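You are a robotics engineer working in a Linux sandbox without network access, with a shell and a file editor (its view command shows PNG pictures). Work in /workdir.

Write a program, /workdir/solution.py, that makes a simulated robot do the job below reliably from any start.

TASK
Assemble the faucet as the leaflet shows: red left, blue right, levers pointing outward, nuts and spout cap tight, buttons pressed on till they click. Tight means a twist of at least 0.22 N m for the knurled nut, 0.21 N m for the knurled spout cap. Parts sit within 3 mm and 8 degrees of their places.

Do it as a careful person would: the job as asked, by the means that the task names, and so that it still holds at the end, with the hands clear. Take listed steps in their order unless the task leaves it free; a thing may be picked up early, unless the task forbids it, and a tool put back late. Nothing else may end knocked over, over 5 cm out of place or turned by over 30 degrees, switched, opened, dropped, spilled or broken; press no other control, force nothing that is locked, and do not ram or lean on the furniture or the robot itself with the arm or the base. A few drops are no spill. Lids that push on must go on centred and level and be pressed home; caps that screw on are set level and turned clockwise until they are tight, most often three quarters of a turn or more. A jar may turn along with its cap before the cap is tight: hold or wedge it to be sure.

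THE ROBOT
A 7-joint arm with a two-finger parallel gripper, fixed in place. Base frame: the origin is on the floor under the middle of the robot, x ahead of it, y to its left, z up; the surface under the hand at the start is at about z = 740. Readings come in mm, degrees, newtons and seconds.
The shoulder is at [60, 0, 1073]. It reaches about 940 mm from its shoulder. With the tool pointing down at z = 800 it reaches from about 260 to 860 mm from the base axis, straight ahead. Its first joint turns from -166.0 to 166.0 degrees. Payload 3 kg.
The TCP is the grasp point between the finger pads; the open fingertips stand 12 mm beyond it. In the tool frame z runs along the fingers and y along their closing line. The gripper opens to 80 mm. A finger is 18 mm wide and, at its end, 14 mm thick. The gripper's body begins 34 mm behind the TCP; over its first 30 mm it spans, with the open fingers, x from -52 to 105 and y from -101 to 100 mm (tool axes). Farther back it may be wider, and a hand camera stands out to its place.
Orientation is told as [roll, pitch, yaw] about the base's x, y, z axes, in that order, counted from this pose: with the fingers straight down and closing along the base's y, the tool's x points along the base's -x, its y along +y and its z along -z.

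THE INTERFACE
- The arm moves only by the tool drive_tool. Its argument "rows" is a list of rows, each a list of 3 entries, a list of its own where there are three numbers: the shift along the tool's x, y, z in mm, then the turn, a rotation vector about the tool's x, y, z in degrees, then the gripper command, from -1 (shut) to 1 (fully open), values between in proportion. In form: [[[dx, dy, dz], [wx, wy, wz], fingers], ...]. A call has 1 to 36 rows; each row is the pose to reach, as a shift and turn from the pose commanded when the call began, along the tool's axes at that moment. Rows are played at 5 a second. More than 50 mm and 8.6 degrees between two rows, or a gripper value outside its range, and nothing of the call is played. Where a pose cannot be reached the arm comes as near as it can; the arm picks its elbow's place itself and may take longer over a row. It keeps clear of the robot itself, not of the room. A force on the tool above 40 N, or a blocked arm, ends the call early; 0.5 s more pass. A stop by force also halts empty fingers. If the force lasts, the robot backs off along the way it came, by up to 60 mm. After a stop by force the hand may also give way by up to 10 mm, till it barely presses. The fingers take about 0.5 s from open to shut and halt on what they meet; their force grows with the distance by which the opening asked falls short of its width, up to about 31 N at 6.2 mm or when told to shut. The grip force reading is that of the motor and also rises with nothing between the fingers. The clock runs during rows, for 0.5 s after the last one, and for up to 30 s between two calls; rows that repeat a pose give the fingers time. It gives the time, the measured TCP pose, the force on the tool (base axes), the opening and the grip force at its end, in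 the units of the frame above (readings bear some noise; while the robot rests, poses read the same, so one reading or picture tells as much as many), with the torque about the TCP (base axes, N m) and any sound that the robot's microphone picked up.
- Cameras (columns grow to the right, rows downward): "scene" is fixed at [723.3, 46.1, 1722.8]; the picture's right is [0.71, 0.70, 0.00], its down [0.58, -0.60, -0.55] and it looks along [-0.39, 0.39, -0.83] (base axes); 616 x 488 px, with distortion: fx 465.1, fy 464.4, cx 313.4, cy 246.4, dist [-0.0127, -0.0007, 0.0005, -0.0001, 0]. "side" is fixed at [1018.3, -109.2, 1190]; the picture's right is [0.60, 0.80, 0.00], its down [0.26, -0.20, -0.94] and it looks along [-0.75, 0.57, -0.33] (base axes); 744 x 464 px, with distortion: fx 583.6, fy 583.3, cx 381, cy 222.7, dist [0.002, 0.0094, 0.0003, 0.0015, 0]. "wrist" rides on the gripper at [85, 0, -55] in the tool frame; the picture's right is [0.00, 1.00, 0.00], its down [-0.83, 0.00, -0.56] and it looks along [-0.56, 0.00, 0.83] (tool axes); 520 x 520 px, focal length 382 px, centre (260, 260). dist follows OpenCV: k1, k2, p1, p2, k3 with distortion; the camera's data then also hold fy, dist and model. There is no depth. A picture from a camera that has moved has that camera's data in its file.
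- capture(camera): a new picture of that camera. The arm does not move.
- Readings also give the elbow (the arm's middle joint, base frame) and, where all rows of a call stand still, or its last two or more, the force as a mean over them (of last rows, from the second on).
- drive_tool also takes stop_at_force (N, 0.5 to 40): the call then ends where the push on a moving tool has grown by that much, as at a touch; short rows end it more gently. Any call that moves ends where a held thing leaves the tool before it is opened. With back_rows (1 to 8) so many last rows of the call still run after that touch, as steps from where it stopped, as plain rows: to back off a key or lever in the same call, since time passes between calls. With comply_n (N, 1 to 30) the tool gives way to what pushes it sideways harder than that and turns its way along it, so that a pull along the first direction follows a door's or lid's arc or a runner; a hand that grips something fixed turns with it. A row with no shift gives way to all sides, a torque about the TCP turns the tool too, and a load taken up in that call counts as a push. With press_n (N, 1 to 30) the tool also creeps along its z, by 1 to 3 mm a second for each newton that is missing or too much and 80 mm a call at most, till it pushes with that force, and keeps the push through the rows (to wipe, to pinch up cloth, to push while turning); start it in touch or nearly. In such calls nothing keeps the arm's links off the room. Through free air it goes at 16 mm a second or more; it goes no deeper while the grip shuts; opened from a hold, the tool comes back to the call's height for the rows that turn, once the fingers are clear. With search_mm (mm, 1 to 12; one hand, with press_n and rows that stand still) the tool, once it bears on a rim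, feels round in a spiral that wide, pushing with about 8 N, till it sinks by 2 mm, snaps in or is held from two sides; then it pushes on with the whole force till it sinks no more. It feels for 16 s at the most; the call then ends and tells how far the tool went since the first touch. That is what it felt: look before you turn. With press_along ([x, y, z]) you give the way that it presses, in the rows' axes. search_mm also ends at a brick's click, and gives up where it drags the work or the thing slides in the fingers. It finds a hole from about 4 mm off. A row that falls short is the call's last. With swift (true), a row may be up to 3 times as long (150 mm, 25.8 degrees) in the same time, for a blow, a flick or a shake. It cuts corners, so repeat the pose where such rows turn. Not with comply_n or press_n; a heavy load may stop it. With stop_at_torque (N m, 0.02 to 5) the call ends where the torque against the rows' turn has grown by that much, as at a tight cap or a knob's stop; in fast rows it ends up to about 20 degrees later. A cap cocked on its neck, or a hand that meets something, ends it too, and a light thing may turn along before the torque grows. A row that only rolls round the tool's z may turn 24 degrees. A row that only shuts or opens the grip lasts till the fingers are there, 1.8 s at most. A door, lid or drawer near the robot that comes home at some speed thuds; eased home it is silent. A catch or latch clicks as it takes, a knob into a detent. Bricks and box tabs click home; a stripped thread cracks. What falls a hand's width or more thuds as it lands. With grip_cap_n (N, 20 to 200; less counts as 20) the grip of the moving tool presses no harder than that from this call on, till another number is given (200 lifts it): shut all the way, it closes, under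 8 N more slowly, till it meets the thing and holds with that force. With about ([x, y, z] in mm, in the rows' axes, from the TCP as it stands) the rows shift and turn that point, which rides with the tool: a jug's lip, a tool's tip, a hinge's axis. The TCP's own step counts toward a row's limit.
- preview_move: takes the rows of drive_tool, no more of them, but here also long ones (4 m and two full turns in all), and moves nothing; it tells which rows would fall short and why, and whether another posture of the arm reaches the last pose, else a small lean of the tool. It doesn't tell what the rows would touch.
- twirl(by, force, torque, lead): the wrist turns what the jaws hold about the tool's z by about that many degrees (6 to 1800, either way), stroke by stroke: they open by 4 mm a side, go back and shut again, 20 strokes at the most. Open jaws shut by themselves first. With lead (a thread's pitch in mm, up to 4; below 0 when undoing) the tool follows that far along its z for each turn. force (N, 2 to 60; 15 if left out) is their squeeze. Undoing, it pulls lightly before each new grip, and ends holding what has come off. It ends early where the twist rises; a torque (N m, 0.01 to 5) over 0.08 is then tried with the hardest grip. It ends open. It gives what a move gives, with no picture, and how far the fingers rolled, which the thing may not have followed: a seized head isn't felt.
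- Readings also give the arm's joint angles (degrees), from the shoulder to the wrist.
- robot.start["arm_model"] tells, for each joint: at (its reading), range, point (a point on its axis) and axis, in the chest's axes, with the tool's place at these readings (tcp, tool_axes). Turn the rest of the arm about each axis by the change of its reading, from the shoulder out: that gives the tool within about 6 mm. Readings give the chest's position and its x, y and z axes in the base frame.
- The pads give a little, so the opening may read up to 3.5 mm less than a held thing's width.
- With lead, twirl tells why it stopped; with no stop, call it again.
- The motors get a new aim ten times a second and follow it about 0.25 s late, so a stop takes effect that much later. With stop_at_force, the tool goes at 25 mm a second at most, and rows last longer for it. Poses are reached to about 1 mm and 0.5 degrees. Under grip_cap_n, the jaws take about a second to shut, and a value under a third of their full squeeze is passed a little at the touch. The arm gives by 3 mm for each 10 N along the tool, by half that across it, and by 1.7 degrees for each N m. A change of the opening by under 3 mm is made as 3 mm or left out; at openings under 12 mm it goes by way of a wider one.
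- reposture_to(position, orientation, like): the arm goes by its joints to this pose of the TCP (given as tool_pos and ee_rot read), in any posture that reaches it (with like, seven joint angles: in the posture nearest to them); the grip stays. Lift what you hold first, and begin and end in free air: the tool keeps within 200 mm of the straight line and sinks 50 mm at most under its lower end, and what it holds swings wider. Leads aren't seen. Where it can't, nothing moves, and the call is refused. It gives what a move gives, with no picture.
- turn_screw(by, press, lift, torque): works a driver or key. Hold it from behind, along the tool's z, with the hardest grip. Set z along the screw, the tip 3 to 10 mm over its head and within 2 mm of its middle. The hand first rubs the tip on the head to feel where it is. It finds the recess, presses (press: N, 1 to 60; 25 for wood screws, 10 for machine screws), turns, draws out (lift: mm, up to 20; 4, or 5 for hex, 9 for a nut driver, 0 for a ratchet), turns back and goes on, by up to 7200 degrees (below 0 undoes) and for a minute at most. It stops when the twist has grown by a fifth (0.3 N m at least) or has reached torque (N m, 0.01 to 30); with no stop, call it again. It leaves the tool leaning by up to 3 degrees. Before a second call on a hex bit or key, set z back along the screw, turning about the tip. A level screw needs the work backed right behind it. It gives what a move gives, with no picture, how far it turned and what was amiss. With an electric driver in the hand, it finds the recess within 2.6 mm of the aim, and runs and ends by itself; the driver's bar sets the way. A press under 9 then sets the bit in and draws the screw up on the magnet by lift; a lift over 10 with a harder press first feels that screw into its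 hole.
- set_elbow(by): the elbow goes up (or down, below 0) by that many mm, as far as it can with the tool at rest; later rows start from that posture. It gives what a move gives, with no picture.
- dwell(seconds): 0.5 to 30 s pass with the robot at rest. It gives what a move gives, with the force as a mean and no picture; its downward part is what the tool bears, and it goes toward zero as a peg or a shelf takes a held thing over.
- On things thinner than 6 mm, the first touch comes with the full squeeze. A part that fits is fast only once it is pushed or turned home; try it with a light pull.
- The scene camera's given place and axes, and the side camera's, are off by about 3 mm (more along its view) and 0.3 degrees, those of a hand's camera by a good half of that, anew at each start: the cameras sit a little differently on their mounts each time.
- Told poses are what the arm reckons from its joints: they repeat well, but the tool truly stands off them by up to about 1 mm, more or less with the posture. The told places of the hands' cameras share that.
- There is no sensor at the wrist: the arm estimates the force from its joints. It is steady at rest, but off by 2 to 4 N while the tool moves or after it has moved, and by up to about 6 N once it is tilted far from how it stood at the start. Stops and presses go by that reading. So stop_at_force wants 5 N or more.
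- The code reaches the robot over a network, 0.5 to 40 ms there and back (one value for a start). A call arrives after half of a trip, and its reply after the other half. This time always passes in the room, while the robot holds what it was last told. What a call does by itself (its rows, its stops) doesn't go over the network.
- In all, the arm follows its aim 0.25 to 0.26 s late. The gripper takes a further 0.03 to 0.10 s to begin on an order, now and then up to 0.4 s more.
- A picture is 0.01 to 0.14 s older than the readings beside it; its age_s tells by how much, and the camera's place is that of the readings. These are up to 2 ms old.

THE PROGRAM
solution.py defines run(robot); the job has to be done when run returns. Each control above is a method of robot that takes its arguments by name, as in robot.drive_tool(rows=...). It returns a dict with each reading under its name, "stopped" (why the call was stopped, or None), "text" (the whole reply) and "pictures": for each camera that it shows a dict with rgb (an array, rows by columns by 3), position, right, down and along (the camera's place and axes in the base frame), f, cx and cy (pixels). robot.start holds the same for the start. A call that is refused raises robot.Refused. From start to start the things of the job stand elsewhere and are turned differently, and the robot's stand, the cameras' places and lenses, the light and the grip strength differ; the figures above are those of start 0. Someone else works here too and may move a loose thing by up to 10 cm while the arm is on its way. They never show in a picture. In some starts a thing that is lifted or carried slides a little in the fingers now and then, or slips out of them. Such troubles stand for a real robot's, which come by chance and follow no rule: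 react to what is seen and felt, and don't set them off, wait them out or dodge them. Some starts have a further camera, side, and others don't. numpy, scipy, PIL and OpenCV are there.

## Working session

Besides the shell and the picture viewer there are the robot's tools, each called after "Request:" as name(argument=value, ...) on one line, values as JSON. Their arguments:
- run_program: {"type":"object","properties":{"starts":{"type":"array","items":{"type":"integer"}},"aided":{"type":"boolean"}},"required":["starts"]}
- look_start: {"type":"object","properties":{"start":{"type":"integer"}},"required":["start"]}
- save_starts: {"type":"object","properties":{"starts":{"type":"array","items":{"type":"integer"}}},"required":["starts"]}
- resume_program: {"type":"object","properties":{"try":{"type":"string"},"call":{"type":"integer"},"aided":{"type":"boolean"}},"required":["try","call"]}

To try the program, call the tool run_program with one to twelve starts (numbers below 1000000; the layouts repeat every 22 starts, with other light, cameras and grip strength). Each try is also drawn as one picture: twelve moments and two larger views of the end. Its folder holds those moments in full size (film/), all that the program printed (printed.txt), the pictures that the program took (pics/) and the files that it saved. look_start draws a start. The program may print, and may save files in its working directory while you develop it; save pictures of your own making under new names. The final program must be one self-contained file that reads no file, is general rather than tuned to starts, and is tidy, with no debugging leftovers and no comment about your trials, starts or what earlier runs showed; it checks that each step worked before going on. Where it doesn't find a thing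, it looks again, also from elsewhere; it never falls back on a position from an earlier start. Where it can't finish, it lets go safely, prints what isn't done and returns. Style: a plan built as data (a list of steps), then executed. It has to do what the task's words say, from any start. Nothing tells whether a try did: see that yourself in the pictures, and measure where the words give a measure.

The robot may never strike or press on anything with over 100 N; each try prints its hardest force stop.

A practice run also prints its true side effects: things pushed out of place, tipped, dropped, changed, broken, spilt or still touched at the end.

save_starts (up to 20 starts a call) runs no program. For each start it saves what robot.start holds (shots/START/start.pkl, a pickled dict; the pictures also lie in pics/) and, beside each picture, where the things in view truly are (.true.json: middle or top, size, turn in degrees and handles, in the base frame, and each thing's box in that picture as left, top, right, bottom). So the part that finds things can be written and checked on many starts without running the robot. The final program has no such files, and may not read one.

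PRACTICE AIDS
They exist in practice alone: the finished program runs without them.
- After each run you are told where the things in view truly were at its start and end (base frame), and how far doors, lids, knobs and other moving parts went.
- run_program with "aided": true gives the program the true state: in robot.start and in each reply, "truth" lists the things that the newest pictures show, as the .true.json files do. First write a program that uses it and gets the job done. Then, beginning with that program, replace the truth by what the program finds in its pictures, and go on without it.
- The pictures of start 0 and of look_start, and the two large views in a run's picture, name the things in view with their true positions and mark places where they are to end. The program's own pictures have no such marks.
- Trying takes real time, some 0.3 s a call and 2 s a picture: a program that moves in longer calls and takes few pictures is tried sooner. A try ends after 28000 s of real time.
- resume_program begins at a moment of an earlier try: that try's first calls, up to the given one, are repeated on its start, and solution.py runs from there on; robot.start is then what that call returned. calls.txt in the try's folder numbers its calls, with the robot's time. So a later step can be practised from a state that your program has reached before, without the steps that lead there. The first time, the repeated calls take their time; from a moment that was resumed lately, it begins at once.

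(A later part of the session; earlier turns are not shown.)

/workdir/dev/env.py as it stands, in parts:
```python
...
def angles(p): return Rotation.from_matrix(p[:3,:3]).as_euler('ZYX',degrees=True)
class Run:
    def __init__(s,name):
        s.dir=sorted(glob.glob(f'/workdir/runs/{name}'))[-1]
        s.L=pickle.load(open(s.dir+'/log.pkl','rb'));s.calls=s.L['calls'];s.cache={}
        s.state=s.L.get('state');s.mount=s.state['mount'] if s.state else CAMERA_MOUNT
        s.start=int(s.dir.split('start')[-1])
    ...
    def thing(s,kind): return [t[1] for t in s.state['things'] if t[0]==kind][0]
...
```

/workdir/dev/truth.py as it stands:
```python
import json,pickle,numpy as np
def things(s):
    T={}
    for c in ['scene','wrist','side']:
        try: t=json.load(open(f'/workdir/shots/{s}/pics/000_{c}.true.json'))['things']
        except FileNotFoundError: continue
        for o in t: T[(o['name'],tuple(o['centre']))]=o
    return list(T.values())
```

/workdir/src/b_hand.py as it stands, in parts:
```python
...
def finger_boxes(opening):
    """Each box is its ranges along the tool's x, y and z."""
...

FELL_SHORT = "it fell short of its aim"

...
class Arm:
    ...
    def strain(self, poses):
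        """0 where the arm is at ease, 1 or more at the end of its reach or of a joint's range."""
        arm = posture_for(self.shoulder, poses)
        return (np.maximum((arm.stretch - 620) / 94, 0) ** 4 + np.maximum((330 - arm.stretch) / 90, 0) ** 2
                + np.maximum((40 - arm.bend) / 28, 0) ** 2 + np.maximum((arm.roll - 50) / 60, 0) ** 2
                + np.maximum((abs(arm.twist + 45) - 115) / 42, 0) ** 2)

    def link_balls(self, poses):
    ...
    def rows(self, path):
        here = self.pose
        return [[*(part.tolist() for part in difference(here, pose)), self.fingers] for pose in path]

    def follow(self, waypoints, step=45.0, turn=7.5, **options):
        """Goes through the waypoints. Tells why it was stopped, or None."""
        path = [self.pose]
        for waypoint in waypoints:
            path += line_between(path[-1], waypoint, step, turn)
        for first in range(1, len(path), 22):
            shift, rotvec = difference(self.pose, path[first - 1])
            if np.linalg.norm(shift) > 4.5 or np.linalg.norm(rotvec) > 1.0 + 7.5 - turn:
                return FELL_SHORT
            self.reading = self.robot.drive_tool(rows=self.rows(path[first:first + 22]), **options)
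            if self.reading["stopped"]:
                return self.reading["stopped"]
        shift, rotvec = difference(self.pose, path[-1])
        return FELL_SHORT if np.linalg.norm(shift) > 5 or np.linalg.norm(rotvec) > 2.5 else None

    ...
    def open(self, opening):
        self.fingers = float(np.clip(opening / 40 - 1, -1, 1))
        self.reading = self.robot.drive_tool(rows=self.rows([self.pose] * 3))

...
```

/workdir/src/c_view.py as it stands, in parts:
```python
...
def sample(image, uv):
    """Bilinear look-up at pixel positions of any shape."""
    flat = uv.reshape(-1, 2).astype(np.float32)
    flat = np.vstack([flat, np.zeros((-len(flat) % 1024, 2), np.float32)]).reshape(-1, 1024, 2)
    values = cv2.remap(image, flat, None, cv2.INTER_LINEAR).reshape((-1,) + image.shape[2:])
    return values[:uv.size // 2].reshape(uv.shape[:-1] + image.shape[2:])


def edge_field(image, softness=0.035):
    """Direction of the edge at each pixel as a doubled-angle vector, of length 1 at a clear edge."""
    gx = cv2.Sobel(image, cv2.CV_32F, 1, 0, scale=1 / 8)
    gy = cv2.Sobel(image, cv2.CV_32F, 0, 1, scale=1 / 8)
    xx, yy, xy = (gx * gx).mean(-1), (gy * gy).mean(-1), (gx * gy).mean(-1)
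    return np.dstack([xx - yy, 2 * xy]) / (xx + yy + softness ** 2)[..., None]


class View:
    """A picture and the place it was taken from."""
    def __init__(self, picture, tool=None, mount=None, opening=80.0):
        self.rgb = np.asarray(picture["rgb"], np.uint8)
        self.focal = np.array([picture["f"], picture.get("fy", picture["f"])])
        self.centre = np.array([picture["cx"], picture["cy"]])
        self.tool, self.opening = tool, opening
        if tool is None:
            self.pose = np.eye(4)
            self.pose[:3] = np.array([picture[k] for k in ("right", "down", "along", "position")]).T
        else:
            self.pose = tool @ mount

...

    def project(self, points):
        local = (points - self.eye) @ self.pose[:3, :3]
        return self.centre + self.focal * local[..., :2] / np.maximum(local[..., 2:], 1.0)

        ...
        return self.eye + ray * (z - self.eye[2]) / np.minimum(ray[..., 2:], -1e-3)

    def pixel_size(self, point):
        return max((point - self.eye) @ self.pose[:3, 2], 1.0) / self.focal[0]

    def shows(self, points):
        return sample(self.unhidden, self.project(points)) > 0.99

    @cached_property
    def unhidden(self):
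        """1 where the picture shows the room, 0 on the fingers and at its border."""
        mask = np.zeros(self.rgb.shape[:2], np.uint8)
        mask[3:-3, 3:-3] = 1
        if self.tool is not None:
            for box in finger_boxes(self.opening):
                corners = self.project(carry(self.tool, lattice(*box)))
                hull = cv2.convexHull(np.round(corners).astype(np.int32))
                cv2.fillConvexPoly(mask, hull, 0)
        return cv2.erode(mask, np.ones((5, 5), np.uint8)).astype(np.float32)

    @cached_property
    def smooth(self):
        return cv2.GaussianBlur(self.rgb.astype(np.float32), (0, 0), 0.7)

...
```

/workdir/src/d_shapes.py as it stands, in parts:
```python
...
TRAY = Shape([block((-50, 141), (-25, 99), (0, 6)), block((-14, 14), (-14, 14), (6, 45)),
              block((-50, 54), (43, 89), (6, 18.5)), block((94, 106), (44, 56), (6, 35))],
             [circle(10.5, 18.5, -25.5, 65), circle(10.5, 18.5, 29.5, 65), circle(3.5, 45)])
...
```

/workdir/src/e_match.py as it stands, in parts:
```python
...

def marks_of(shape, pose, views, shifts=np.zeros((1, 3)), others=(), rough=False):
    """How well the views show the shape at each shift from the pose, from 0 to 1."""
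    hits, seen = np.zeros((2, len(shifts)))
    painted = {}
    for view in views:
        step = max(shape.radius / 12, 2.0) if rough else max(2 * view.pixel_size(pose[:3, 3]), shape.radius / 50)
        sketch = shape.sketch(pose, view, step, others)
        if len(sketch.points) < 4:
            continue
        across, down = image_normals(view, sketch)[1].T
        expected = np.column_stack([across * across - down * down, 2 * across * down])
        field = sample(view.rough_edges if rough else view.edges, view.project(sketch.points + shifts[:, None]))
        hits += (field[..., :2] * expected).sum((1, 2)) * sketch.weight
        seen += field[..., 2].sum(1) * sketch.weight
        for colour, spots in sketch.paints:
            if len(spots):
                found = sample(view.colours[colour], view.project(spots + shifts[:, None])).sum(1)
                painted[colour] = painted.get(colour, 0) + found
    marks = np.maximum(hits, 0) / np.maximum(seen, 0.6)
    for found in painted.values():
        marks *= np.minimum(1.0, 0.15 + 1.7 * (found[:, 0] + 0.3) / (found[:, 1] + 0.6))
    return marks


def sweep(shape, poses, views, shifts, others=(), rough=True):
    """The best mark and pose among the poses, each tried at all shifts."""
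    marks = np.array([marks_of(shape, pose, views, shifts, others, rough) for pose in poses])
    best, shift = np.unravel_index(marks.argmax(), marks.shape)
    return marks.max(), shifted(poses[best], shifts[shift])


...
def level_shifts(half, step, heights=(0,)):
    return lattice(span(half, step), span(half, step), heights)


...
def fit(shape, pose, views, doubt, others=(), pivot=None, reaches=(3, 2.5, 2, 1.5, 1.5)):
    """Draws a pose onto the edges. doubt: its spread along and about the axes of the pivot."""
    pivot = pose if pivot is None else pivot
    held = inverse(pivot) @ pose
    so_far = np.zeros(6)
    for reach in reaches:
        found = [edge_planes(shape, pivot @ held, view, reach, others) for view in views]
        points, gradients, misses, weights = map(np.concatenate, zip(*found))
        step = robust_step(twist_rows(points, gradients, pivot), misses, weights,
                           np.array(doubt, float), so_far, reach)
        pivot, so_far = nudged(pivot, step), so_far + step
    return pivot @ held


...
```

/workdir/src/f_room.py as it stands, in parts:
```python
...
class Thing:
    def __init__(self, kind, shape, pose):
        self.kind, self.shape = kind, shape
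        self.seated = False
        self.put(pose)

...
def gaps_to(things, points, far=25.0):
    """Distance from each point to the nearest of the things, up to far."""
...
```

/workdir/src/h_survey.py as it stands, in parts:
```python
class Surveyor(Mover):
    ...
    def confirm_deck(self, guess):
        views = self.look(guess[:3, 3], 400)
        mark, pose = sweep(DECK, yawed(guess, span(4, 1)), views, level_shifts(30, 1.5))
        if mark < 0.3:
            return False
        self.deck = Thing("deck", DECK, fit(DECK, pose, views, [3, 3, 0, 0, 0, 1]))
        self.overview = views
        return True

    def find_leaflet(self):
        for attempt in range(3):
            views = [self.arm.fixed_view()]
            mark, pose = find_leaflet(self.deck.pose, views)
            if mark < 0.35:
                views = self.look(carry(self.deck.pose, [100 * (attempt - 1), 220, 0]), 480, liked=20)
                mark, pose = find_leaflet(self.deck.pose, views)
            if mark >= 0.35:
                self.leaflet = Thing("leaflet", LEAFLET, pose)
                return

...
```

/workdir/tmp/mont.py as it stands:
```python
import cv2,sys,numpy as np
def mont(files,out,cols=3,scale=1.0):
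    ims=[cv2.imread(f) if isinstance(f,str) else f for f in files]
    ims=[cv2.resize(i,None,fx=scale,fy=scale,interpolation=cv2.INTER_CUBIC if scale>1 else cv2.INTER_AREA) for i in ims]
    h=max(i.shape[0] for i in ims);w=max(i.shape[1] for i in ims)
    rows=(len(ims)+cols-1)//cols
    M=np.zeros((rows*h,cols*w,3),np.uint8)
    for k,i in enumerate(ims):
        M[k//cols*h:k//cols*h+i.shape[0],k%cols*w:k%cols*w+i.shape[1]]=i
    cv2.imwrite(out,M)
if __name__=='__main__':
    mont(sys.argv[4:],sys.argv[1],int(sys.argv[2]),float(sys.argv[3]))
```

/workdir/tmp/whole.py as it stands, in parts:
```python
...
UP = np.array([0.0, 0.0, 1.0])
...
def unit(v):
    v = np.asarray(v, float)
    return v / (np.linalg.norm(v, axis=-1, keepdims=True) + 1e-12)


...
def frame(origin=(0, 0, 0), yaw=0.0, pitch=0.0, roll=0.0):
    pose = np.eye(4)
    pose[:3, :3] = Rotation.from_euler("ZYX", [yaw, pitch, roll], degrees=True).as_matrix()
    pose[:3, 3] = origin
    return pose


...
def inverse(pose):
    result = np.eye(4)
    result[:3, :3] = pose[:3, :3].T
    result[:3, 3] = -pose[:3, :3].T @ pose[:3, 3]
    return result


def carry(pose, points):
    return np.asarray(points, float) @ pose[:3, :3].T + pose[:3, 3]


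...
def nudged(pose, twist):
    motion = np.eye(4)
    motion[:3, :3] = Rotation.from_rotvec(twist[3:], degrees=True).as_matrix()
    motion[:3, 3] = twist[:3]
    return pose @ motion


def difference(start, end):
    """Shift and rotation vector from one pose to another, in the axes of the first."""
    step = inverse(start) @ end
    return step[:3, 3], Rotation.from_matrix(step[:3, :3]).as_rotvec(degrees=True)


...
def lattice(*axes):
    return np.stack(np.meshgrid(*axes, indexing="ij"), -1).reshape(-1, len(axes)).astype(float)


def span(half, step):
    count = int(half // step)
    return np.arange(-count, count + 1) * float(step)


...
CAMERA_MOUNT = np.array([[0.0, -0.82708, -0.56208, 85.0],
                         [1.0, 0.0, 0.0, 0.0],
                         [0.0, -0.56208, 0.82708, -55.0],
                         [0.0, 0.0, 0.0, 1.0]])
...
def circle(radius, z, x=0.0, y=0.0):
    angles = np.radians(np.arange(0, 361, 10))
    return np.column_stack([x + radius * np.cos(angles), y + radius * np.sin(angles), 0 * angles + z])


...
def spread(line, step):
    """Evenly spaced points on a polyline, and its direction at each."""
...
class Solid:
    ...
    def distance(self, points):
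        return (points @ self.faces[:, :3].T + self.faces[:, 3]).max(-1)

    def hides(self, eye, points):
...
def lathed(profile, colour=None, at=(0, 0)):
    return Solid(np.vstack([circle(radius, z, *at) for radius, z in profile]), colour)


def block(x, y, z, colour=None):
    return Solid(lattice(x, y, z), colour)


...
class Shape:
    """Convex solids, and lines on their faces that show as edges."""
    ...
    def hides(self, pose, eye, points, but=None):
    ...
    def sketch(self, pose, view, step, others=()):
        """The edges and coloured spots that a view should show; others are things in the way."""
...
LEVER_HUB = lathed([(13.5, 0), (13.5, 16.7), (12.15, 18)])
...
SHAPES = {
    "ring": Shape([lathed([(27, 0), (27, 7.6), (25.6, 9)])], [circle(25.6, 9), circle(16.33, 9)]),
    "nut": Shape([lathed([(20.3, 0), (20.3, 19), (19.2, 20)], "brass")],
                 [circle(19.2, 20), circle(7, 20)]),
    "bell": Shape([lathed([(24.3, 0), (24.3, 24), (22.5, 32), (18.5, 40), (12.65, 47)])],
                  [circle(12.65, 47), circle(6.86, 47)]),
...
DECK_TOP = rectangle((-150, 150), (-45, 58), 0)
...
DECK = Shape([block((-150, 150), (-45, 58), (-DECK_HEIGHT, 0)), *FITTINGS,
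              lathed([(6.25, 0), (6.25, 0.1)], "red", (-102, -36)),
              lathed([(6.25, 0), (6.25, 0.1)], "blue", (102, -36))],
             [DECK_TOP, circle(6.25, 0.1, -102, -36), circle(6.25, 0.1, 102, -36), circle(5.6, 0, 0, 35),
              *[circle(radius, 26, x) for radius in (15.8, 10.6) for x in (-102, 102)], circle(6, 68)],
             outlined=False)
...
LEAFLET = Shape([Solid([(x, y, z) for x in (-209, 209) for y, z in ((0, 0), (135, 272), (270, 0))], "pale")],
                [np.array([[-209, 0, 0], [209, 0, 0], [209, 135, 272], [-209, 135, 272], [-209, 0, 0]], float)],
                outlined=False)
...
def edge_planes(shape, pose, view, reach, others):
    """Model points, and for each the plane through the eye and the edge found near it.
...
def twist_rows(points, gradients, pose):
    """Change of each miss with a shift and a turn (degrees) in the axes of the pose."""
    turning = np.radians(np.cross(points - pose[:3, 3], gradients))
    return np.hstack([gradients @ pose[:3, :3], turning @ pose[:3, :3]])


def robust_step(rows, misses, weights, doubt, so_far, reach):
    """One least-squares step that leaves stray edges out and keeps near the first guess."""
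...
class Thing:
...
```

View /workdir/tmp/a.png

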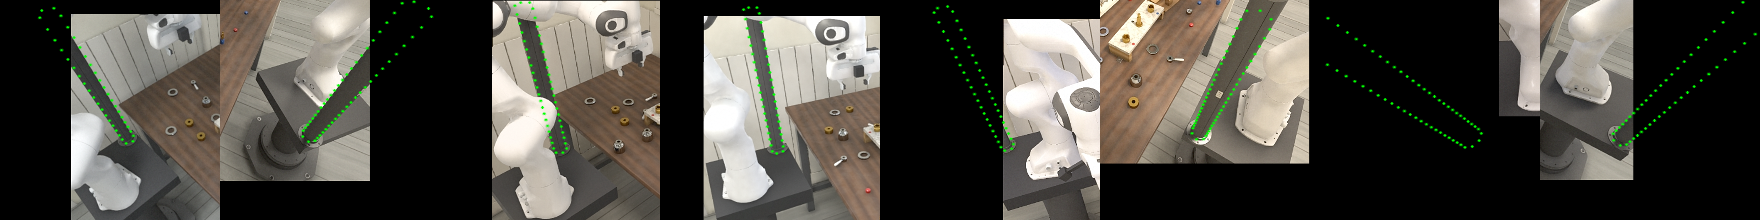

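```bash
cd /workdir && python3 - <<'E'
s=open('src/b_hand.py').read()
s=s.replace('''FELL_SHORT =''','''MAST = np.array([-160.0, 170.0])
FELL_SHORT =''')
s=s.replace('''                + np.maximum((abs(arm.twist + 45) - 115) / 42, 0) ** 2)''','''                + np.maximum((abs(arm.twist + 45) - 115) / 42, 0) ** 2
                + np.maximum((290 - np.linalg.norm(arm.wrist[:, :2] - MAST, axis=1)) / 110, 0) ** 2)''')
s=s.replace('''    def follow(self''','''    def can_follow(self, path):
        picked = np.unique(np.linspace(0, len(path) - 1, 36).round().astype(int))
        try:
            return "would fall short" not in self.robot.preview_move(rows=self.rows([path[k] for k in picked]))
        except self.robot.Refused:
            return False

    def follow(self''')
open('src/b_hand.py','w').write(s)

s=open('src/c_view.py').read()
s=s.replace('''        self.tool, self.opening = tool, opening
''','''        self.tool, self.opening, self.covers = tool, opening, []
''')
s=s.replace('''        if self.tool is not None:
            for box in finger_boxes(self.opening):
                corners = self.project(carry(self.tool, lattice(*box)))
                hull = cv2.convexHull(np.round(corners).astype(np.int32))
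                cv2.fillConvexPoly(mask, hull, 0)
''','''        fingers = [] if self.tool is None else finger_boxes(self.opening)
        for corners in [carry(self.tool, lattice(*box)) for box in fingers] + self.covers:
            hull = cv2.convexHull(np.clip(self.project(corners), -3e4, 3e4).round().astype(np.int32))
            cv2.fillConvexPoly(mask, hull, 0)
''')
s=s.replace('''    def project(self''','''    def without(self, covers):
        """The same view, blind wherever one of these convex sets of points shows."""
        view = View(self.picture, self.tool, self.tool is not None and inverse(self.tool) @ self.pose, self.opening)
        view.covers = list(covers)
        return view

    def project(self''')
s=s.replace('''        self.rgb = np.asarray(picture["rgb"], np.uint8)''','''        self.picture, self.rgb = picture, np.asarray(picture["rgb"], np.uint8)''')
s=s.replace('''    @cached_property
    def colours''','''    @cached_property
    def busy(self):
        """How much stronger than wood grain the edges near each pixel are."""
        strength = np.linalg.norm(edge_field(np.log(self.smooth + 20), 0.08), axis=-1) * self.unhidden
        return cv2.blur(strength, (21, 21))

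    @cached_property
    def colours''')
open('src/c_view.py','w').write(s)

s=open('src/e_match.py').read()
s=s.replace("def marks_of(shape, pose, views, shifts=np.zeros((1, 3)), others=(), rough=False):","def marks_of(shape, pose, views, shifts=np.zeros((1, 3)), others=(), rough=False):")
s=s.replace("np.maximum(seen, 0.6)","np.maximum(seen, min(0.6 * len(views), 1.4))")
open('src/e_match.py','w').write(s)
E
cat > src/e_parts.py <<'E'
# --------------------------------------------------------------------------------- finding parts

COUNTS = {"ring": 3, "nut": 2, "bell": 2, "lever": 2, "red cartridge": 1, "blue cartridge": 1,
          "red button": 1, "blue button": 1, "cap": 1, "spout": 1, "rod": 1}

# A way for a part to rest: its pose about the spot where its core is sought, the shape sought
# first, the step in yaw that its whole shape needs, and the spread of its pose.
Stance = namedtuple("Stance", "kind pose core yaw_step doubt")
LEVEL, UPRIGHT, LOOSE = (3, 3, 0.3, 0, 0, 0), (3, 3, 0.3, 0, 0, 6), (3, 3, 3, 4, 4, 4)


def cartridge_stances(colour):
    kind = f"{colour} cartridge"
    core = Shape(SHAPES[kind].solids[:2], [circle(10, 30), circle(3, 80)])
    ball = Shape([lathed([(9, 3), (12, 10), (9, 17)], colour)])
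    lying = [frame((-15, 0, 10), 0, 90) @ frame(yaw=roll) for roll in (60, 90, 120)]
    return [Stance(kind, [frame()], core, 10, (3, 3, 3, 0, 0, 8)), Stance(kind, lying, ball, 6, (3, 3, 3, 2, 2, 20))]


STANCES = [
    *[Stance(kind, [frame()], SHAPES[kind], 360, LEVEL)
      for kind in ("ring", "nut", "bell", "cap", "red button", "blue button")],
    Stance("lever", [frame()], Shape([LEVER_HUB], [circle(12.15, 18), circle(4.6, 18)]), 4, UPRIGHT),
    *cartridge_stances("red"), *cartridge_stances("blue"),
    Stance("spout", [frame((0, 0, top), 0, pitch) @ frame((0, 0, -46)) for top, pitch in ((50.5, 18.5), (53, 14), (52, 2))],
           Shape([lathed([(18.5, 49), (17.1, 51)])], [circle(16.8, 51), circle(8.2, 51)]), 3, LOOSE),
]
CELL = 36.0


def views_of(point, views, most=4):
    """The views that show the point, the steepest first."""
    showing = [view for view in views if view.shows(point + lattice([-10, 10], [-10, 10], [0])).sum() >= 3]
    return sorted(showing, key=lambda view: unit(point - view.eye)[2])[:most]


def core_peaks(stance, cells, views):
    """The best spot for the stance's core in each of the cells, best first, without doubles."""
    shifts = level_shifts(CELL / 2, 2.0)
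    peaks = sorted((sweep(stance.core, [frame(cell)], near, shifts) for cell, near in cells), key=by_mark, reverse=True)
    kept = []
    for mark, pose in peaks:
        if mark > 0.12 and all(np.linalg.norm(pose[:3, 3] - other[:3, 3]) > 12 for other in kept):
            kept.append(pose)
    return kept


def settle_stance(stance, spot, views, others):
    """The mark and pose of a part whose core is at about this spot."""
    shape = SHAPES[stance.kind]
    views = views_of(spot[:3, 3], views)
    yaws = np.arange(0, 180 if len(stance.pose) == 1 and "cartridge" in stance.kind else 360, stance.yaw_step)
    poses = [spot @ frame(yaw=yaw) @ pose for yaw in yaws for pose in stance.pose]
    _, pose = sweep(shape, poses, views[:2] if len(poses) > 50 else views, level_shifts(4.5, 1.5))
    pose = fit(shape, pose, views, stance.doubt, others)
    return marks_of(shape, pose, views, others=others)[0], pose


def overlap(first, second):
    """Whether two things claim the same room."""
    def pokes(one, other):
        middles = carry(inverse(other.pose) @ one.pose, [solid.middle for solid in one.shape.solids])
        return any((solid.distance(middles) < 2).any() for solid in other.shape.solids)

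    return pokes(first, second) or pokes(second, first)
E
cat > tmp/t.py <<'E'
exec(open('/workdir/dev/env.py').read())
from truth import things as truths
N={'base ring':'ring','knurled nut':'nut','bell cover':'bell','lever handle':'lever','knurled spout cap':'cap','lift rod':'rod'}
for name in sys.argv[1:]:
    r=Run(name);t=time.time()
    deck=Thing('deck',DECK,r.thing('deck'));leaf=Thing('leaflet',LEAFLET,r.thing('leaflet'))
    vs=[r.view(k) for k in [0]+list(range(r.L['calib'],r.L['survey']))]
    vs=[v.without([carry(deck.pose,DECK_TOP),carry(leaf.pose,LEAFLET.corners)]) for v in vs]
    cells=[]
    for c in carry(deck.pose,lattice(span(620,CELL),span(330,CELL),[-72])):
        near=views_of(c,vs,3)
        around=c+lattice(span(18,12),span(18,12),[10,45])
        if near and np.median([sample(v.busy,v.project(around)).max() for v in near])>0.04: cells.append((c,near))
    print(name,len(cells),round(time.time()-t,1))
    T=truths(r.start%22)
    for st in STANCES:
        t=time.time();pk=core_peaks(st,cells,vs)[:COUNTS[st.kind]+3];t1=time.time()
        out=[]
        for p in pk:
            m,q=settle_stance(st,p,vs,[deck,leaf]);c=carry(q,SHAPES[st.kind].middle)
            o=min(T,key=lambda o:np.linalg.norm(np.array(o['centre'])-c));d=np.linalg.norm(np.array(o['centre'])-c)
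            k=N.get(o['name'],o['name'])
            out.append(f"{m:.2f}"+(f"*{d:.1f}" if k==st.kind and d<15 else f"({k if d<40 else '-'})"))
        print('  ',st.kind,' '.join(out),f'{t1-t:.1f}+{time.time()-t1:.1f}s')
E
python3 tmp/t.py 011_start5 012_start47
```

```text
011_start5 346 0.7
   ring 0.84*0.7 0.77*1.1 0.73*0.6 0.47(bell) 0.44(bell) 0.39(nut) 3.5+0.1s/workdir/tmp/whole.py:598: RuntimeWarning: invalid value encountered in divide
  marks = np.maximum(hits, 0) / np.maximum(seen, min(0.6 * len(views), 1.4))
Traceback (most recent call last):
  File "/workdir/tmp/t.py", line 20, in <module>
    m,q=settle_stance(st,p,vs,[deck,leaf]);c=carry(q,SHAPES[st.kind].middle)
        ~~~~~~~~~~~~~^^^^^^^^^^^^^^^^^^^^^
  File "/workdir/tmp/whole.py", line 748, in settle_stance
    pose = fit(shape, pose, views, stance.doubt, others)
  File "/workdir/tmp/whole.py", line 670, in fit
    points, gradients, misses, weights = map(np.concatenate, zip(*found))
    ^^^^^^^^^^^^^^^^^^^^^^^^^^^^^^^^^^
ValueError: not enough values to unpack (expected 4, got 0)
```

```bash
cd /workdir && python3 - <<'E'
s=open('src/e_match.py').read()
s=s.replace("np.maximum(seen, min(0.6 * len(views), 1.4))","np.maximum(seen, np.clip(0.6 * len(views), 0.6, 1.4))")
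s=s.replace("    for reach in reaches:\n        found = [edge","    for reach in reaches if views else ():\n        found = [edge")
open('src/e_match.py','w').write(s)
E
cp tmp/t.py dev/t_detect.py; (python3 dev/t_detect.py 011_start5 012_start47 012_start60 > tmp/o1 2>&1 &  python3 dev/t_detect.py 011_start1 012_start50 012_start46 > tmp/o2 2>&1; wait); sed -e 's/ cartridge/C/g; s/ button/B/g' tmp/o1 tmp/o2
```

```text
011_start5 346 0.8
   ring 0.84*0.7 0.77*1.1 0.73*0.6 0.47(bell) 0.44(bell) 0.39(nut) 3.7+0.1s
   nut 0.89*0.9 0.88*1.2 0.00(-) 0.00(-) 0.25*9.7 3.8+0.1s
   bell 0.89*0.9 0.90*1.0 0.61(ring) 0.40(ring) 0.33(ring) 2.3+0.1s
   cap 0.82(ring) 0.65(ring) 0.64(ring) 0.68*1.4 1.3+0.1s
   redB 0.82*1.0 0.38(redC) 0.00(-) 0.00(-) 1.3+0.1s
   blueB 0.84*1.0 0.42(blueC) 0.00(-) 0.00(-) 1.3+0.1s
   lever 0.75*0.6 0.20(ring) 0.21(ring) 0.22(ring) 0.29(cap) 2.2+1.2s
   redC 0.58*1.3 0.00(-) 3.3+0.3s
   redC 0.01(redB) 0.01(redC) 0.00(-) 0.00(-) 1.5+1.9s
   blueC 0.55*0.6 0.00(-) 3.6+0.3s
   blueC 0.02(blueB) 0.02(blueC) 0.00(-) 0.00(-) 1.6+1.8s
   spout 0.63*2.2 0.25(bell) 0.26(bell) 0.29(-) 2.4+6.5s
012_start47 363 0.8
   ring 0.79*0.9 0.70*1.0 0.68*1.0 0.41(bell) 0.39(nut) 0.40(nut) 4.2+0.2s
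   nut 0.91*0.8 0.90*0.7 0.90*0.8 0.90*0.7 0.24*11.2 4.5+0.2s
   bell 0.80*1.1 0.86*1.0 0.33(ring) 0.31(ring) 0.36(ring) 2.8+0.2s
   cap 0.72(ring) 0.66*1.2 0.59(ring) 0.55(ring) 1.5+0.1s
   redB 0.76*0.7 0.42(redC) 0.00(-) 0.00(-) 1.5+0.1s
   blueB 0.86*1.0 0.34(blueC) 0.00(-) 0.00(-) 1.5+0.1s
   lever 0.72*1.2 0.69*1.2 0.14(cap) 0.28(ring) 0.15(ring) 2.4+1.5s
   redC 0.52*1.4 3.6+0.3s
   redC 0.01(redB) 0.00(-) 0.00(-) 0.00(-) 1.7+0.9s
   blueC 0.51*2.5 3.2+0.2s
   blueC 0.01(blueB) 0.00(-) 0.00(-) 0.00(-) 1.5+0.9s
   spout 0.25(bell) 0.16(bell) 0.59*2.5 0.23(-) 2.6+7.9s
012_start60 358 0.9
   ring 0.77*2.2 0.74*2.1 0.74*1.8 0.46(bell) 0.40(bell) 0.39(nut) 5.1+0.3s
   nut 0.92*1.6 0.86*1.4 0.86*1.5 9.3+0.1s
   bell 0.90*1.4 0.90*2.1 0.35(ring) 0.34(ring) 0.24(spout) 3.3+0.2s
   cap 0.71(ring) 0.67(ring) 0.61*0.9 0.58(ring) 2.8+0.1s
   redB 0.68*2.0 0.47(redC) 0.00(-) 0.00(-) 2.2+0.1s
   blueB 0.81*1.7 0.41(blueC) 0.00(-) 0.00(-) 3.9+0.1s
   lever 0.76*1.7 0.76*1.6 0.05(ring) 0.10(ring) 0.06(nut) 4.5+2.0s
   redC 0.58*2.0 0.00(-) 4.6+0.3s
   redC 0.01(redB) 0.00(-) 0.01(redC) 0.00(-) 2.1+2.5s
   blueC 0.53*1.7 0.00(-) 5.0+0.3s
   blueC 0.02(blueB) 0.00(-) 0.00(-) 0.00(-) 2.1+1.3s
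   spout 0.57*4.7 0.29(bell) 0.22(bell) 0.19(-) 3.6+13.4s
011_start1 359 0.8
   ring 0.84*1.2 0.81*1.0 0.77*1.0 0.42(bell) 0.40(nut) 0.44(bell) 3.6+0.2s
   nut 0.91*0.5 0.91*0.6 0.90*0.4 0.58*3.0 0.05(-) 3.7+0.2s
   bell 0.76*1.1 0.44(ring) 0.79*1.1 0.32(ring) 0.29(ring) 2.2+0.1s
   cap 0.70(ring) 0.74(ring) 0.65(ring) 0.63*0.8 1.3+0.1s
   redB 0.80*0.7 0.39(redC) 0.00(-) 0.00(-) 1.3+0.1s
   blueB 0.88*1.0 0.43(blueC) 0.00(-) 0.00(-) 1.3+0.0s
   lever 0.71*0.8 0.77*0.6 0.28(ring) 0.16(ring) 0.19(ring) 2.1+1.3s
   redC 0.51*0.6 3.2+0.2s
   redC 0.01(redB) 0.01(-) 0.00(-) 0.00(-) 1.5+1.7s
   blueC 0.56*0.7 3.4+0.3s
   blueC 0.01(blueB) 0.00(-) 0.00(-) 0.00(-) 1.5+0.8s
   spout 0.60*2.0 0.30(bell) 0.23(bell) 0.21(-) 2.7+7.2s
012_start50 346 0.6
   ring 0.80*1.0 0.80*1.3 0.68*1.2 0.51(bell) 0.41(bell) 0.42(nut) 3.4+0.1s
   nut 0.91*1.0 0.89*0.6 0.27*13.1 0.22*9.0 0.00(-) 4.0+0.2s
   bell 0.82*1.1 0.84*1.1 0.48(ring) 0.34(ring) 0.33(ring) 2.6+0.1s
   cap 0.74(ring) 0.72(ring) 0.70*0.8 0.55(ring) 1.5+0.1s
   redB 0.79*1.0 0.51(redC) 0.00(-) 0.00(-) 1.4+0.1s
   blueB 0.86*0.7 0.50(blueC) 0.00(-) 0.00(-) 1.4+0.0s
   lever 0.70*0.7 0.72*0.7 0.06(ring) 0.05(ring) 0.10(cap) 2.2+1.4s
   redC 0.55*1.2 3.5+0.1s
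   redC 0.01(redB) 0.05(-) 0.00(-) 0.00(-) 1.4+2.4s
   blueC 0.61*0.9 3.2+0.2s
   blueC 0.01(blueB) 0.04(blueC) 0.00(-) 0.00(-) 1.4+2.1s
   spout 0.26(bell) 0.22(bell) 0.57*3.5 0.23(-) 2.4+7.6s
012_start46 364 0.9
   ring 0.81*0.7 0.75*1.0 0.66*0.7 0.41(bell) 0.43(bell) 0.40(nut) 6.2+0.3s
   nut 0.92*0.2 0.89*0.2 0.00(-) 0.00(-) 0.00(-) 8.6+0.1s
   bell 0.86*0.9 0.85*1.2 0.31(ring) 0.28(ring) 0.33(ring) 11.1+0.4s
   cap 0.81(ring) 0.63(ring) 0.56(ring) 0.00(-) 2.4+0.1s
   redB 0.80*0.5 0.51(redC) 0.00(-) 0.00(-) 2.4+0.3s
   blueB 0.87*0.5 0.50(blueC) 0.00(-) 0.00(-) 2.9+0.1s
   lever 0.76*0.5 0.10(ring) 0.13(ring) 0.00(-) 0.13(ring) 5.6+3.4s
   redC 0.54*0.7 0.00(-) 0.00(-) 0.00(-) 8.2+0.7s
   redC 0.01(redB) 0.01(redC) 0.00(-) 0.00(-) 2.3+2.7s
   blueC 0.61*0.3 0.00(-) 0.00(-) 0.00(-) 5.8+0.6s
   blueC 0.01(blueB) 0.00(-) 0.05(blueC) 0.00(-) 2.5+2.3s
   spout 0.61*2.8 0.21(bell) 0.24(bell) 0.19(-) 4.4+11.3s
```

```bash
cd /workdir && cat > src/e_parts.py <<'E'
# ------------------------------------------------------------------------------- finding things

COUNTS = {"nut": 2, "ring": 3, "bell": 2, "red cartridge": 1, "blue cartridge": 1, "red button": 1,
          "blue button": 1, "spout": 1, "lever": 2, "cap": 1, "tray": 1, "rod": 1}

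# A way for a thing to rest: its poses about the spot where its round core is sought, that core,
# the yaws to try, and the spread of its pose along and about its own axes.
Stance = namedtuple("Stance", "kind poses core yaws doubt")
LEVEL, UPRIGHT, LOOSE = (3, 3, 0.3, 0, 0, 0), (3, 3, 0.3, 0, 0, 6), (3, 3, 3, 4, 4, 4)


def cartridge_stances(colour):
    kind = f"{colour} cartridge"
    standing = Shape(SHAPES[kind].solids[:2], [circle(10, 30), circle(3, 80)])
    body = Shape([lathed([(9, 3), (12, 10), (9, 17)], colour)])
    lying = [frame((-15, 0, 10), pitch=90) @ frame(yaw=roll) for roll in (60, 90, 120)]
    return [Stance(kind, [frame(), frame(6 * UP)], standing, range(0, 180, 10), (3, 3, 1, 0.5, 0.5, 8)),
            Stance(kind, lying, body, range(0, 360, 6), (1, 3, 3, 4, 1, 20))]


STANCES = [
    *[Stance(kind, [frame()], SHAPES[kind], [0], LEVEL)
      for kind in ("ring", "nut", "bell", "cap", "red button", "blue button")],
    Stance("lever", [frame()], Shape([LEVER_HUB], [circle(12.15, 18)]), range(0, 360, 4), UPRIGHT),
    *cartridge_stances("red"), *cartridge_stances("blue"),
    Stance("spout", [frame(top * UP, pitch=pitch) @ frame(-46 * UP) for top, pitch in ((50.5, 18.5), (52, 2))],
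           Shape([lathed([(18.5, 49), (17.1, 51)])], [circle(16.8, 51), circle(8.2, 51)]), range(0, 360, 4), LOOSE),
    Stance("tray", [frame((25.5, -65, 0)), frame((-29.5, -65, 0))], Shape([lathed([(10.5, 18.4), (10.5, 18.5)])]),
           range(0, 360, 3), (3, 3, 0, 0, 0, 2)),
    Stance("rod", [frame(6 * UP)], Shape([lathed([(4.5, 75), (7, 80), (7, 89), (4.5, 94)])], [circle(4.5, 94)]),
           [0], (2, 2, 0.5, 1.5, 1.5, 0)),
]
CELL = 36.0
FAINT, CLEAR = 0.3, 0.45


def views_of(point, views, most=4):
    """The views that show the point, the steepest first."""
    showing = [view for view in views if view.shows(point + lattice([-10, 10], [-10, 10], [0])).sum() >= 3]
    return sorted(showing, key=lambda view: unit(point - view.eye)[2])[:most]


def busy_cells(middles, views):
    """Those of the cells where something stands out from the wood, each with its views."""
    cells = []
    for middle in middles:
        near = views_of(middle, views, 3)
        around = middle + level_shifts(CELL / 2, 9, (10, 45))
        if near and np.median([sample(view.busy, view.project(around)).max() for view in near]) > 0.06:
            cells.append((middle, near))
    return cells


def core_peaks(stance, cells, taken):
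    """The best spot for the stance's core in each cell, best first, away from what is known."""
    peaks = []
    for middle, views in cells:
        shifts = level_shifts(CELL / 2, 2.0)
        shifts = shifts[gaps_to(taken, middle + shifts + stance.core.middle, 5.0) > 3]
        if len(shifts):
            peaks.append(sweep(stance.core, [frame(middle)], views, shifts))
    kept = []
    for mark, pose in sorted(peaks, key=by_mark, reverse=True):
        if mark > 0.1 and all(np.linalg.norm(pose[:3, 3] - other[:3, 3]) > 15 for other in kept):
            kept.append(pose)
    return kept


def settle_stance(stance, spot, views, others):
    """The mark and the thing, if its core is at about this spot."""
    shape = SHAPES[stance.kind]
    views = views_of(spot[:3, 3] + stance.core.middle, views)
    poses = [spot @ frame(yaw=yaw) @ pose for yaw in stance.yaws for pose in stance.poses]
    _, pose = sweep(shape, poses, views[:2] if len(poses) > 50 else views, level_shifts(4.5, 1.5))
    thing = Thing(stance.kind, fit(shape, pose, views, stance.doubt, others), stance)
    return marks_of(shape, thing.pose, views, others=others)[0], thing


def overlap(first, second):
    def pokes(one, other):
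        middles = carry(inverse(other.pose) @ one.pose, [solid.middle for solid in one.shape.solids])
        return any((solid.distance(middles) < 0).any() for solid in other.shape.solids)

    return pokes(first, second) or pokes(second, first)


def search(kind, wanted, cells, views, known):
    """Up to so many things of a kind that the views show in the cells, besides the known ones."""
    taken = [thing for thing in known if thing.kind != "tray"]
    found = []

    def best(least):
        chosen = []
        for mark, thing in sorted(found, key=by_mark, reverse=True):
            if mark >= least and not any(overlap(thing, other) for other in chosen + taken):
                chosen.append(thing)
        return chosen[:wanted]

    for stance in STANCES:
        if stance.kind == kind and len(best(CLEAR)) < wanted:
            for tries, spot in enumerate(core_peaks(stance, cells, taken)[:wanted + 7]):
                found.append(settle_stance(stance, spot, views, known))
                if len(best(CLEAR)) == wanted and (tries > wanted or len(stance.yaws) > 1):
                    break
    return best(FAINT)
E
python3 - <<'E'
s=open('src/f_room.py').read()
s=s.replace('''    def __init__(self, kind, shape, pose):
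        self.kind, self.shape = kind, shape
''','''    def __init__(self, kind, pose, stance=None):
        self.kind, self.shape, self.stance = kind, SHAPES[kind], stance
''')
open('src/f_room.py','w').write(s)
s=open('src/d_shapes.py').read()
s+='SHAPES.update(deck=DECK, tray=TRAY, leaflet=LEAFLET)\n'
open('src/d_shapes.py','w').write(s)
s=open('src/h_survey.py').read()
s=s.replace('Thing("deck", DECK, ','Thing("deck", ').replace('Thing("leaflet", LEAFLET, ','Thing("leaflet", ')
open('src/h_survey.py','w').write(s)
E
cat > dev/t_detect.py <<'E'
exec(open('/workdir/dev/env.py').read())
from truth import things as truths
N={'base ring':'ring','knurled nut':'nut','bell cover':'bell','lever handle':'lever','knurled spout cap':'cap','lift rod':'rod'}
_ss=settle_stance;tried=[]
def settle_stance(*a):
    r=_ss(*a);tried.append(r);return r
for name in sys.argv[1:]:
    r=Run(name);t=time.time()
    deck=Thing('deck',r.thing('deck'));leaf=Thing('leaflet',r.thing('leaflet'))
    vs=[r.view(k) for k in [0]+list(range(r.L['calib'],r.L['survey']))]
    blind=[v.without([carry(deck.pose,DECK_TOP),carry(leaf.pose,LEAFLET.corners)]) for v in vs]
    cells=busy_cells(carry(deck.pose,lattice(span(620,CELL),span(330,CELL),[-72])),blind)
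    T=truths(r.start%22);known=[deck,leaf];out=[]
    for kind,n in COUNTS.items():
        tried.clear();f=search(kind,n,cells,vs,known);known+=f;o=[]
        for th in f:
            m=[a for a,b in tried if b is th][0]
            ds=[np.linalg.norm(np.array(q['centre'])-th.middle) for q in T if N.get(q['name'],q['name'])==kind]
            o.append(f"{m:.2f}/{min(ds) if ds else 0:.0f}")
        rest=[a for a,b in tried if not any(overlap(b,x) for x in f)]
        out.append(f"{kind[:1]+kind[-3:] if ' ' in kind else kind} {' '.join(o)}{' MISSING' if len(f)<n else ''} ({max(rest,default=0):.2f})")
    print(name,len(cells),round(time.time()-t),'s:',' | '.join(out),flush=True)
    pickle.dump([(k.kind,k.pose) for k in known],open(r.dir+'/found.pkl','wb'))
E
export OMP_NUM_THREADS=1 OPENBLAS_NUM_THREADS=1; (python3 dev/t_detect.py 011_start5 012_start47 012_start60 > tmp/o1 2>&1 &  python3 dev/t_detect.py 011_start1 012_start50 012_start46 > tmp/o2 2>&1; wait); cat tmp/o1 tmp/o2
```

```text
011_start5 373 73 s: nut 0.89/1 0.88/1 (0.00) | ring 0.84/1 0.77/1 0.73/1 (0.47) | bell 0.89/1 0.89/1 (0.57) | rdge 0.58/1 (0.00) | bdge 0.55/1 (0.00) | rton 0.82/1 (0.13) | bton 0.84/1 (0.00) | spout 0.63/2 (0.00) | lever 0.77/1 0.75/1 (0.29) | cap 0.68/1 (0.32) | tray  MISSING (0.64) | rod 0.36/2 (0.31)
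012_start47 386 77 s: nut 0.91/1 0.90/1 (0.00) | ring 0.79/1 0.70/1 0.68/1 (0.41) | bell 0.86/1 0.80/1 (0.26) | rdge 0.46/1 (0.00) | bdge 0.57/1 (0.00) | rton 0.76/1 (0.14) | bton 0.86/1 (0.00) | spout 0.60/2 (0.24) | lever 0.73/1 0.69/1 (0.00) | cap 0.66/1 (0.31) | tray 0.65/0 (0.00) | rod 0.61/1 (0.19)
012_start60 367 65 s: nut 0.92/2 0.86/1 (0.00) | ring 0.75/2 0.75/2 0.74/2 (0.46) | bell 0.90/2 0.90/1 (0.24) | rdge 0.54/2 (0.00) | bdge 0.53/2 (0.00) | rton 0.68/2 (0.13) | bton 0.81/2 (0.00) | spout 0.58/5 (0.00) | lever 0.76/2 0.75/2 (0.00) | cap 0.61/1 (0.44) | tray 0.61/0 (0.00) | rod 0.62/3 (0.08)
011_start1 380 54 s: nut 0.91/0 0.91/1 (0.13) | ring 0.84/1 0.81/1 0.77/1 (0.44) | bell 0.79/1 0.76/1 (0.41) | rdge 0.51/1 (0.00) | bdge 0.56/1 (0.00) | rton 0.80/1 (0.14) | bton 0.88/1 (0.00) | spout 0.63/2 (0.00) | lever 0.77/1 0.71/1 (0.00) | cap 0.63/1 (0.47) | tray 0.67/0 (0.00) | rod 0.57/1 (0.20)
012_start50 354 60 s: nut 0.91/1 0.89/1 (0.00) | ring 0.80/1 0.80/1 0.68/1 (0.51) | bell 0.84/1 0.82/1 (0.45) | rdge 0.50/1 (0.00) | bdge 0.61/1 (0.00) | rton 0.79/1 (0.14) | bton 0.86/1 (0.00) | spout 0.57/4 (0.22) | lever 0.72/1 0.70/1 (0.00) | cap 0.70/1 (0.41) | tray 0.67/0 (0.00) | rod 0.61/1 (0.42)
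012_start46 391 69 s: nut 0.92/0 0.89/0 (0.00) | ring 0.81/1 0.75/1 0.66/1 (0.43) | bell 0.86/1 0.85/1 (0.22) | rdge 0.54/0 (0.00) | bdge 0.60/0 (0.00) | rton 0.80/0 (0.14) | bton 0.87/0 (0.00) | spout 0.56/2 (0.00) | lever 0.77/1 0.76/1 (0.00) | cap 0.70/0 (0.32) | tray 0.64/0 (0.00) | rod 0.65/1 (0.19)
```

```bash
cd /workdir && cat > tmp/t.py <<'E'
exec(open('/workdir/dev/env.py').read())
runs=[Run(n) for n in '011_start5 012_start47 012_start60 011_start1 012_start50 012_start46'.split()]
# features: name, builder(params)->line, params
F={'front':[-45,0],'back':[58,0],'left':[-150,0],'right':[150,0],'dotL':[6.25,0.1,-102,-36],'dotR':[6.25,0.1,102,-36],'hole':[5.6,0,0,35],
'outL':[15.8,26,-102,0],'outR':[15.8,26,102,0],'inL':[10.6,26,-102,0],'inR':[10.6,26,102,0],'top':[6,68,0,0],'flange':[15.8,7,0,0]}
F={k:np.array(v,float) for k,v in F.items()};F0={k:v.copy() for k,v in F.items()}
def line(k,p):
    if k in('front','back'): return np.array([[-150,p[0],p[1]],[150,p[0],p[1]]])
    if k in('left','right'): return np.array([[p[0],-45,p[1]],[p[0],58,p[1]]])
    return circle(*p)
off={};n=0
for k in F: off[k]=n;n+=len(F[k])
S=[dict(deck=r.thing('deck'),m=r.mount,vs=[r.view(k) for k in range(r.L['calib'])],acc=np.zeros(12)) for r in runs]
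solids=[block((-150,150),(-45,58),(-72,-0.5)),*[lathed([(14.5,0),(14.5,25.3)],None,(x,0)) for x in(-102,102)],block((-7,7),(-7,7),(7,52)),lathed([(5,52),(5,67)])]
N=n+12*len(S);acc=np.zeros(N)
doubt=np.r_[np.concatenate([[1,.02] if len(F[k])==2 else [1,1,.5,.5] for k in F]),np.tile([10,10,5,.1,.1,3,3,3,3,.4,.4,.4],len(S))]
for k in('inL','inR'): doubt[off[k]+2:off[k]+4]=.002
for reach in(3,2.5,2,2,1.5,1.5):
    R,M,W,K=[],[],[],[]
    for i,s in enumerate(S):
        for v in s['vs']:
            for k,p in F.items():
                P,G,m,w=edge_planes(Shape(solids,[line(k,p)],False),s['deck'],v,reach,())
                if not len(m): continue
                rows=np.zeros((len(m),N));rows[:,n+12*i:n+12*i+12]=np.hstack([twist_rows(P,G,s['deck']),-twist_rows(P,G,v.pose)])
                Gl=G@s['deck'][:3,:3];Pl=carry(inverse(s['deck']),P);o=off[k]
                if len(p)==2: rows[:,o]=Gl[:,1 if k in('front','back') else 0];rows[:,o+1]=Gl[:,2]
                else: rows[:,o]=(unit((Pl-[p[2],p[3],0])*[1,1,0])*Gl).sum(1);rows[:,o+1]=Gl[:,2];rows[:,o+2:o+4]=Gl[:,:2]
                R.append(rows);M.append(m);W.append(w);K+=[k]*len(m)
    R,M,W=map(np.concatenate,(R,M,W));K=np.array(K)
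    st=robust_step(R,M,W,doubt,acc,reach);acc+=st
    for k in F: F[k]+=st[off[k]:off[k]+len(F[k])]
    for i,s in enumerate(S):
        d=st[n+12*i:];s['deck']=nudged(s['deck'],d[:6]);s['m']=nudged(s['m'],d[6:12])
        for v in s['vs']: v.pose=v.tool@s['m']
for k in F: print(k,F[k],'w',W[K==k].mean().round(2),'mad',np.median(abs(M[(K==k)&(W>.3)])).round(2))
for s,r in zip(S,runs): print(r.start,s['deck'][:3,3],angles(s['deck']),*difference(CAMERA_MOUNT,s['m']),'was',*difference(CAMERA_MOUNT,r.mount))
E
python3 tmp/t.py
```

```text
front [-45.24  -0.  ] w 0.7 mad 0.2
back [58.42 -0.  ] w 0.72 mad 0.15
left [-150.09    0.01] w 0.68 mad 0.21
right [150.31   0.  ] w 0.72 mad 0.2
dotL [   6.23    0.13 -102.01  -36.03] w 0.69 mad 0.22
dotR [  6.25   0.21 102.04 -36.05] w 0.68 mad 0.18
hole [ 5.46  0.01 -0.05 35.07] w 0.94 mad 0.28
outL [  15.37   25.82 -101.99    0.02] w 0.55 mad 0.31
outR [ 15.37  25.98 101.96   0.01] w 0.65 mad 0.28
inL [  10.6   26.  -102.     0. ] w nan mad nan
inR [ 10.6  26.  102.    0. ] w nan mad nan
top [ 5.92 67.86  0.01 -0.04] w 0.51 mad 0.42
flange [15.97  6.76 -0.02 -0.03] w 0.9 mad 0.31
5 [414.05 413.5  811.82] [-45.08   0.06  -0.02] [-0.11  1.04  0.97] [-0.07  0.29  0.01] was [-0.06  1.36  1.63] [-0.02  0.27  0.01]
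47 [413.78 484.18 812.07] [-45.05  -0.03  -0.01] [-1.76  0.96 -1.99] [-0.28  0.23  0.07] was [-1.44  1.47 -1.62] [-0.18  0.14  0.06]
60 [555.75 414.5  812.44] [-45.01  -0.     0.02] [-0.04 -0.08 -2.21] [ 0.24 -0.03  0.05] was [ 0.03 -0.34 -0.88] [ 0.2  -0.06  0.04]
1 [378.07 449.31 812.36] [-44.96  -0.04   0.  ] [ 1.76 -0.47  0.13] [ 0.02  0.1  -0.03] was [ 1.71 -0.52  0.61] [ 0.01  0.11 -0.01]
50 [585.15  -0.22 812.34] [-90.03  -0.01   0.06] [-0.35 -0.24  3.71] [-0.23  0.02  0.03] was [-0.21 -0.05  4.35] [-0.2  -0.02  0.05]
46 [484.39 413.7  812.23] [-44.97   0.01   0.02] [-0.05  1.04 -3.01] [0.   0.01 0.08] was [ 0.16  0.76 -2.02] [-0.07 -0.04  0.08]/workdir/tmp/t.py:36: RuntimeWarning: Mean of empty slice.
  for k in F: print(k,F[k],'w',W[K==k].mean().round(2),'mad',np.median(abs(M[(K==k)&(W>.3)])).round(2))
numpy/_core/_methods.py:144: RuntimeWarning: invalid value encountered in divide
  ret = ret.dtype.type(ret / rcount)
numpy/_core/fromnumeric.py:3860: RuntimeWarning: Mean of empty slice.
  return _methods._mean(a, axis=axis, dtype=dtype,
numpy/_core/_methods.py:144: RuntimeWarning: invalid value encountered in scalar divide
  ret = ret.dtype.type(ret / rcount)
```

```bash
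cd /workdir && cat > tmp/t2.py <<'E'
exec(open('/workdir/dev/env.py').read())
s=lathed([(14.5,0),(14.5,25.3)],None,(-102,0))
P=circle(10.6,26,-102,0)
print(s.hides(np.array([-60,30,200.]),P).sum(),len(s.faces))
print(len(spread(P,2)[0]))
r=Run('011_start5');v=r.view(1)
sh=Shape([s],[P],False);print(len(sh.sketch(r.thing('deck'),v,2).points))
print([len(x) for x in edge_planes(sh,r.thing('deck'),v,2,())])
b=block((-150,150),(-45,58),(-72,-0.5));print(b.hides(np.array([-60,30,200.]),P).sum())
E
python3 tmp/t2.py; grep -n "off\[k\]\|for k in('in" tmp/t.py | cut -c1-120
```

```text
0 38
33
33
[42, 42, 42, 42]
0
12:for k in F: off[k]=n;n+=len(F[k])
17:for k in('inL','inR'): doubt[off[k]+2:off[k]+4]=.002
26:                Gl=G@s['deck'][:3,:3];Pl=carry(inverse(s['deck']),P);o=off[k]
32:    for k in F: F[k]+=st[off[k]:off[k]+len(F[k])]
```

```bash
cd /workdir && cat > tmp/t2.py <<'E'
exec(open('/workdir/dev/env.py').read())
solids=[block((-150,150),(-45,58),(-72,-0.5)),*[lathed([(14.5,0),(14.5,25.3)],None,(x,0)) for x in(-102,102)],block((-7,7),(-7,7),(7,52)),lathed([(5,52),(5,67)])]
r=Run('011_start5');v=r.view(1);D=r.thing('deck')
for P in (circle(10.6,26,-102,0),circle(*np.array([10.6,26,-102,0.]))):
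    print([int(s.hides(carry(inverse(D),v.eye),P).sum()) for s in solids],[len(x) for x in edge_planes(Shape(solids,[P],False),D,v,2,())])
E
python3 tmp/t2.py; sed -n 4,5p tmp/t.py | cut -c1-260
```

```text
[0, 0, 0, 0, 0] [30, 30, 30, 30]
[0, 0, 0, 0, 0] [30, 30, 30, 30]
F={'front':[-45,0],'back':[58,0],'left':[-150,0],'right':[150,0],'dotL':[6.25,0.1,-102,-36],'dotR':[6.25,0.1,102,-36],'hole':[5.6,0,0,35],
'outL':[15.8,26,-102,0],'outR':[15.8,26,102,0],'inL':[10.6,26,-102,0],'inR':[10.6,26,102,0],'top':[6,68,0,0],'flange':[15.8,7,0,0]}
```

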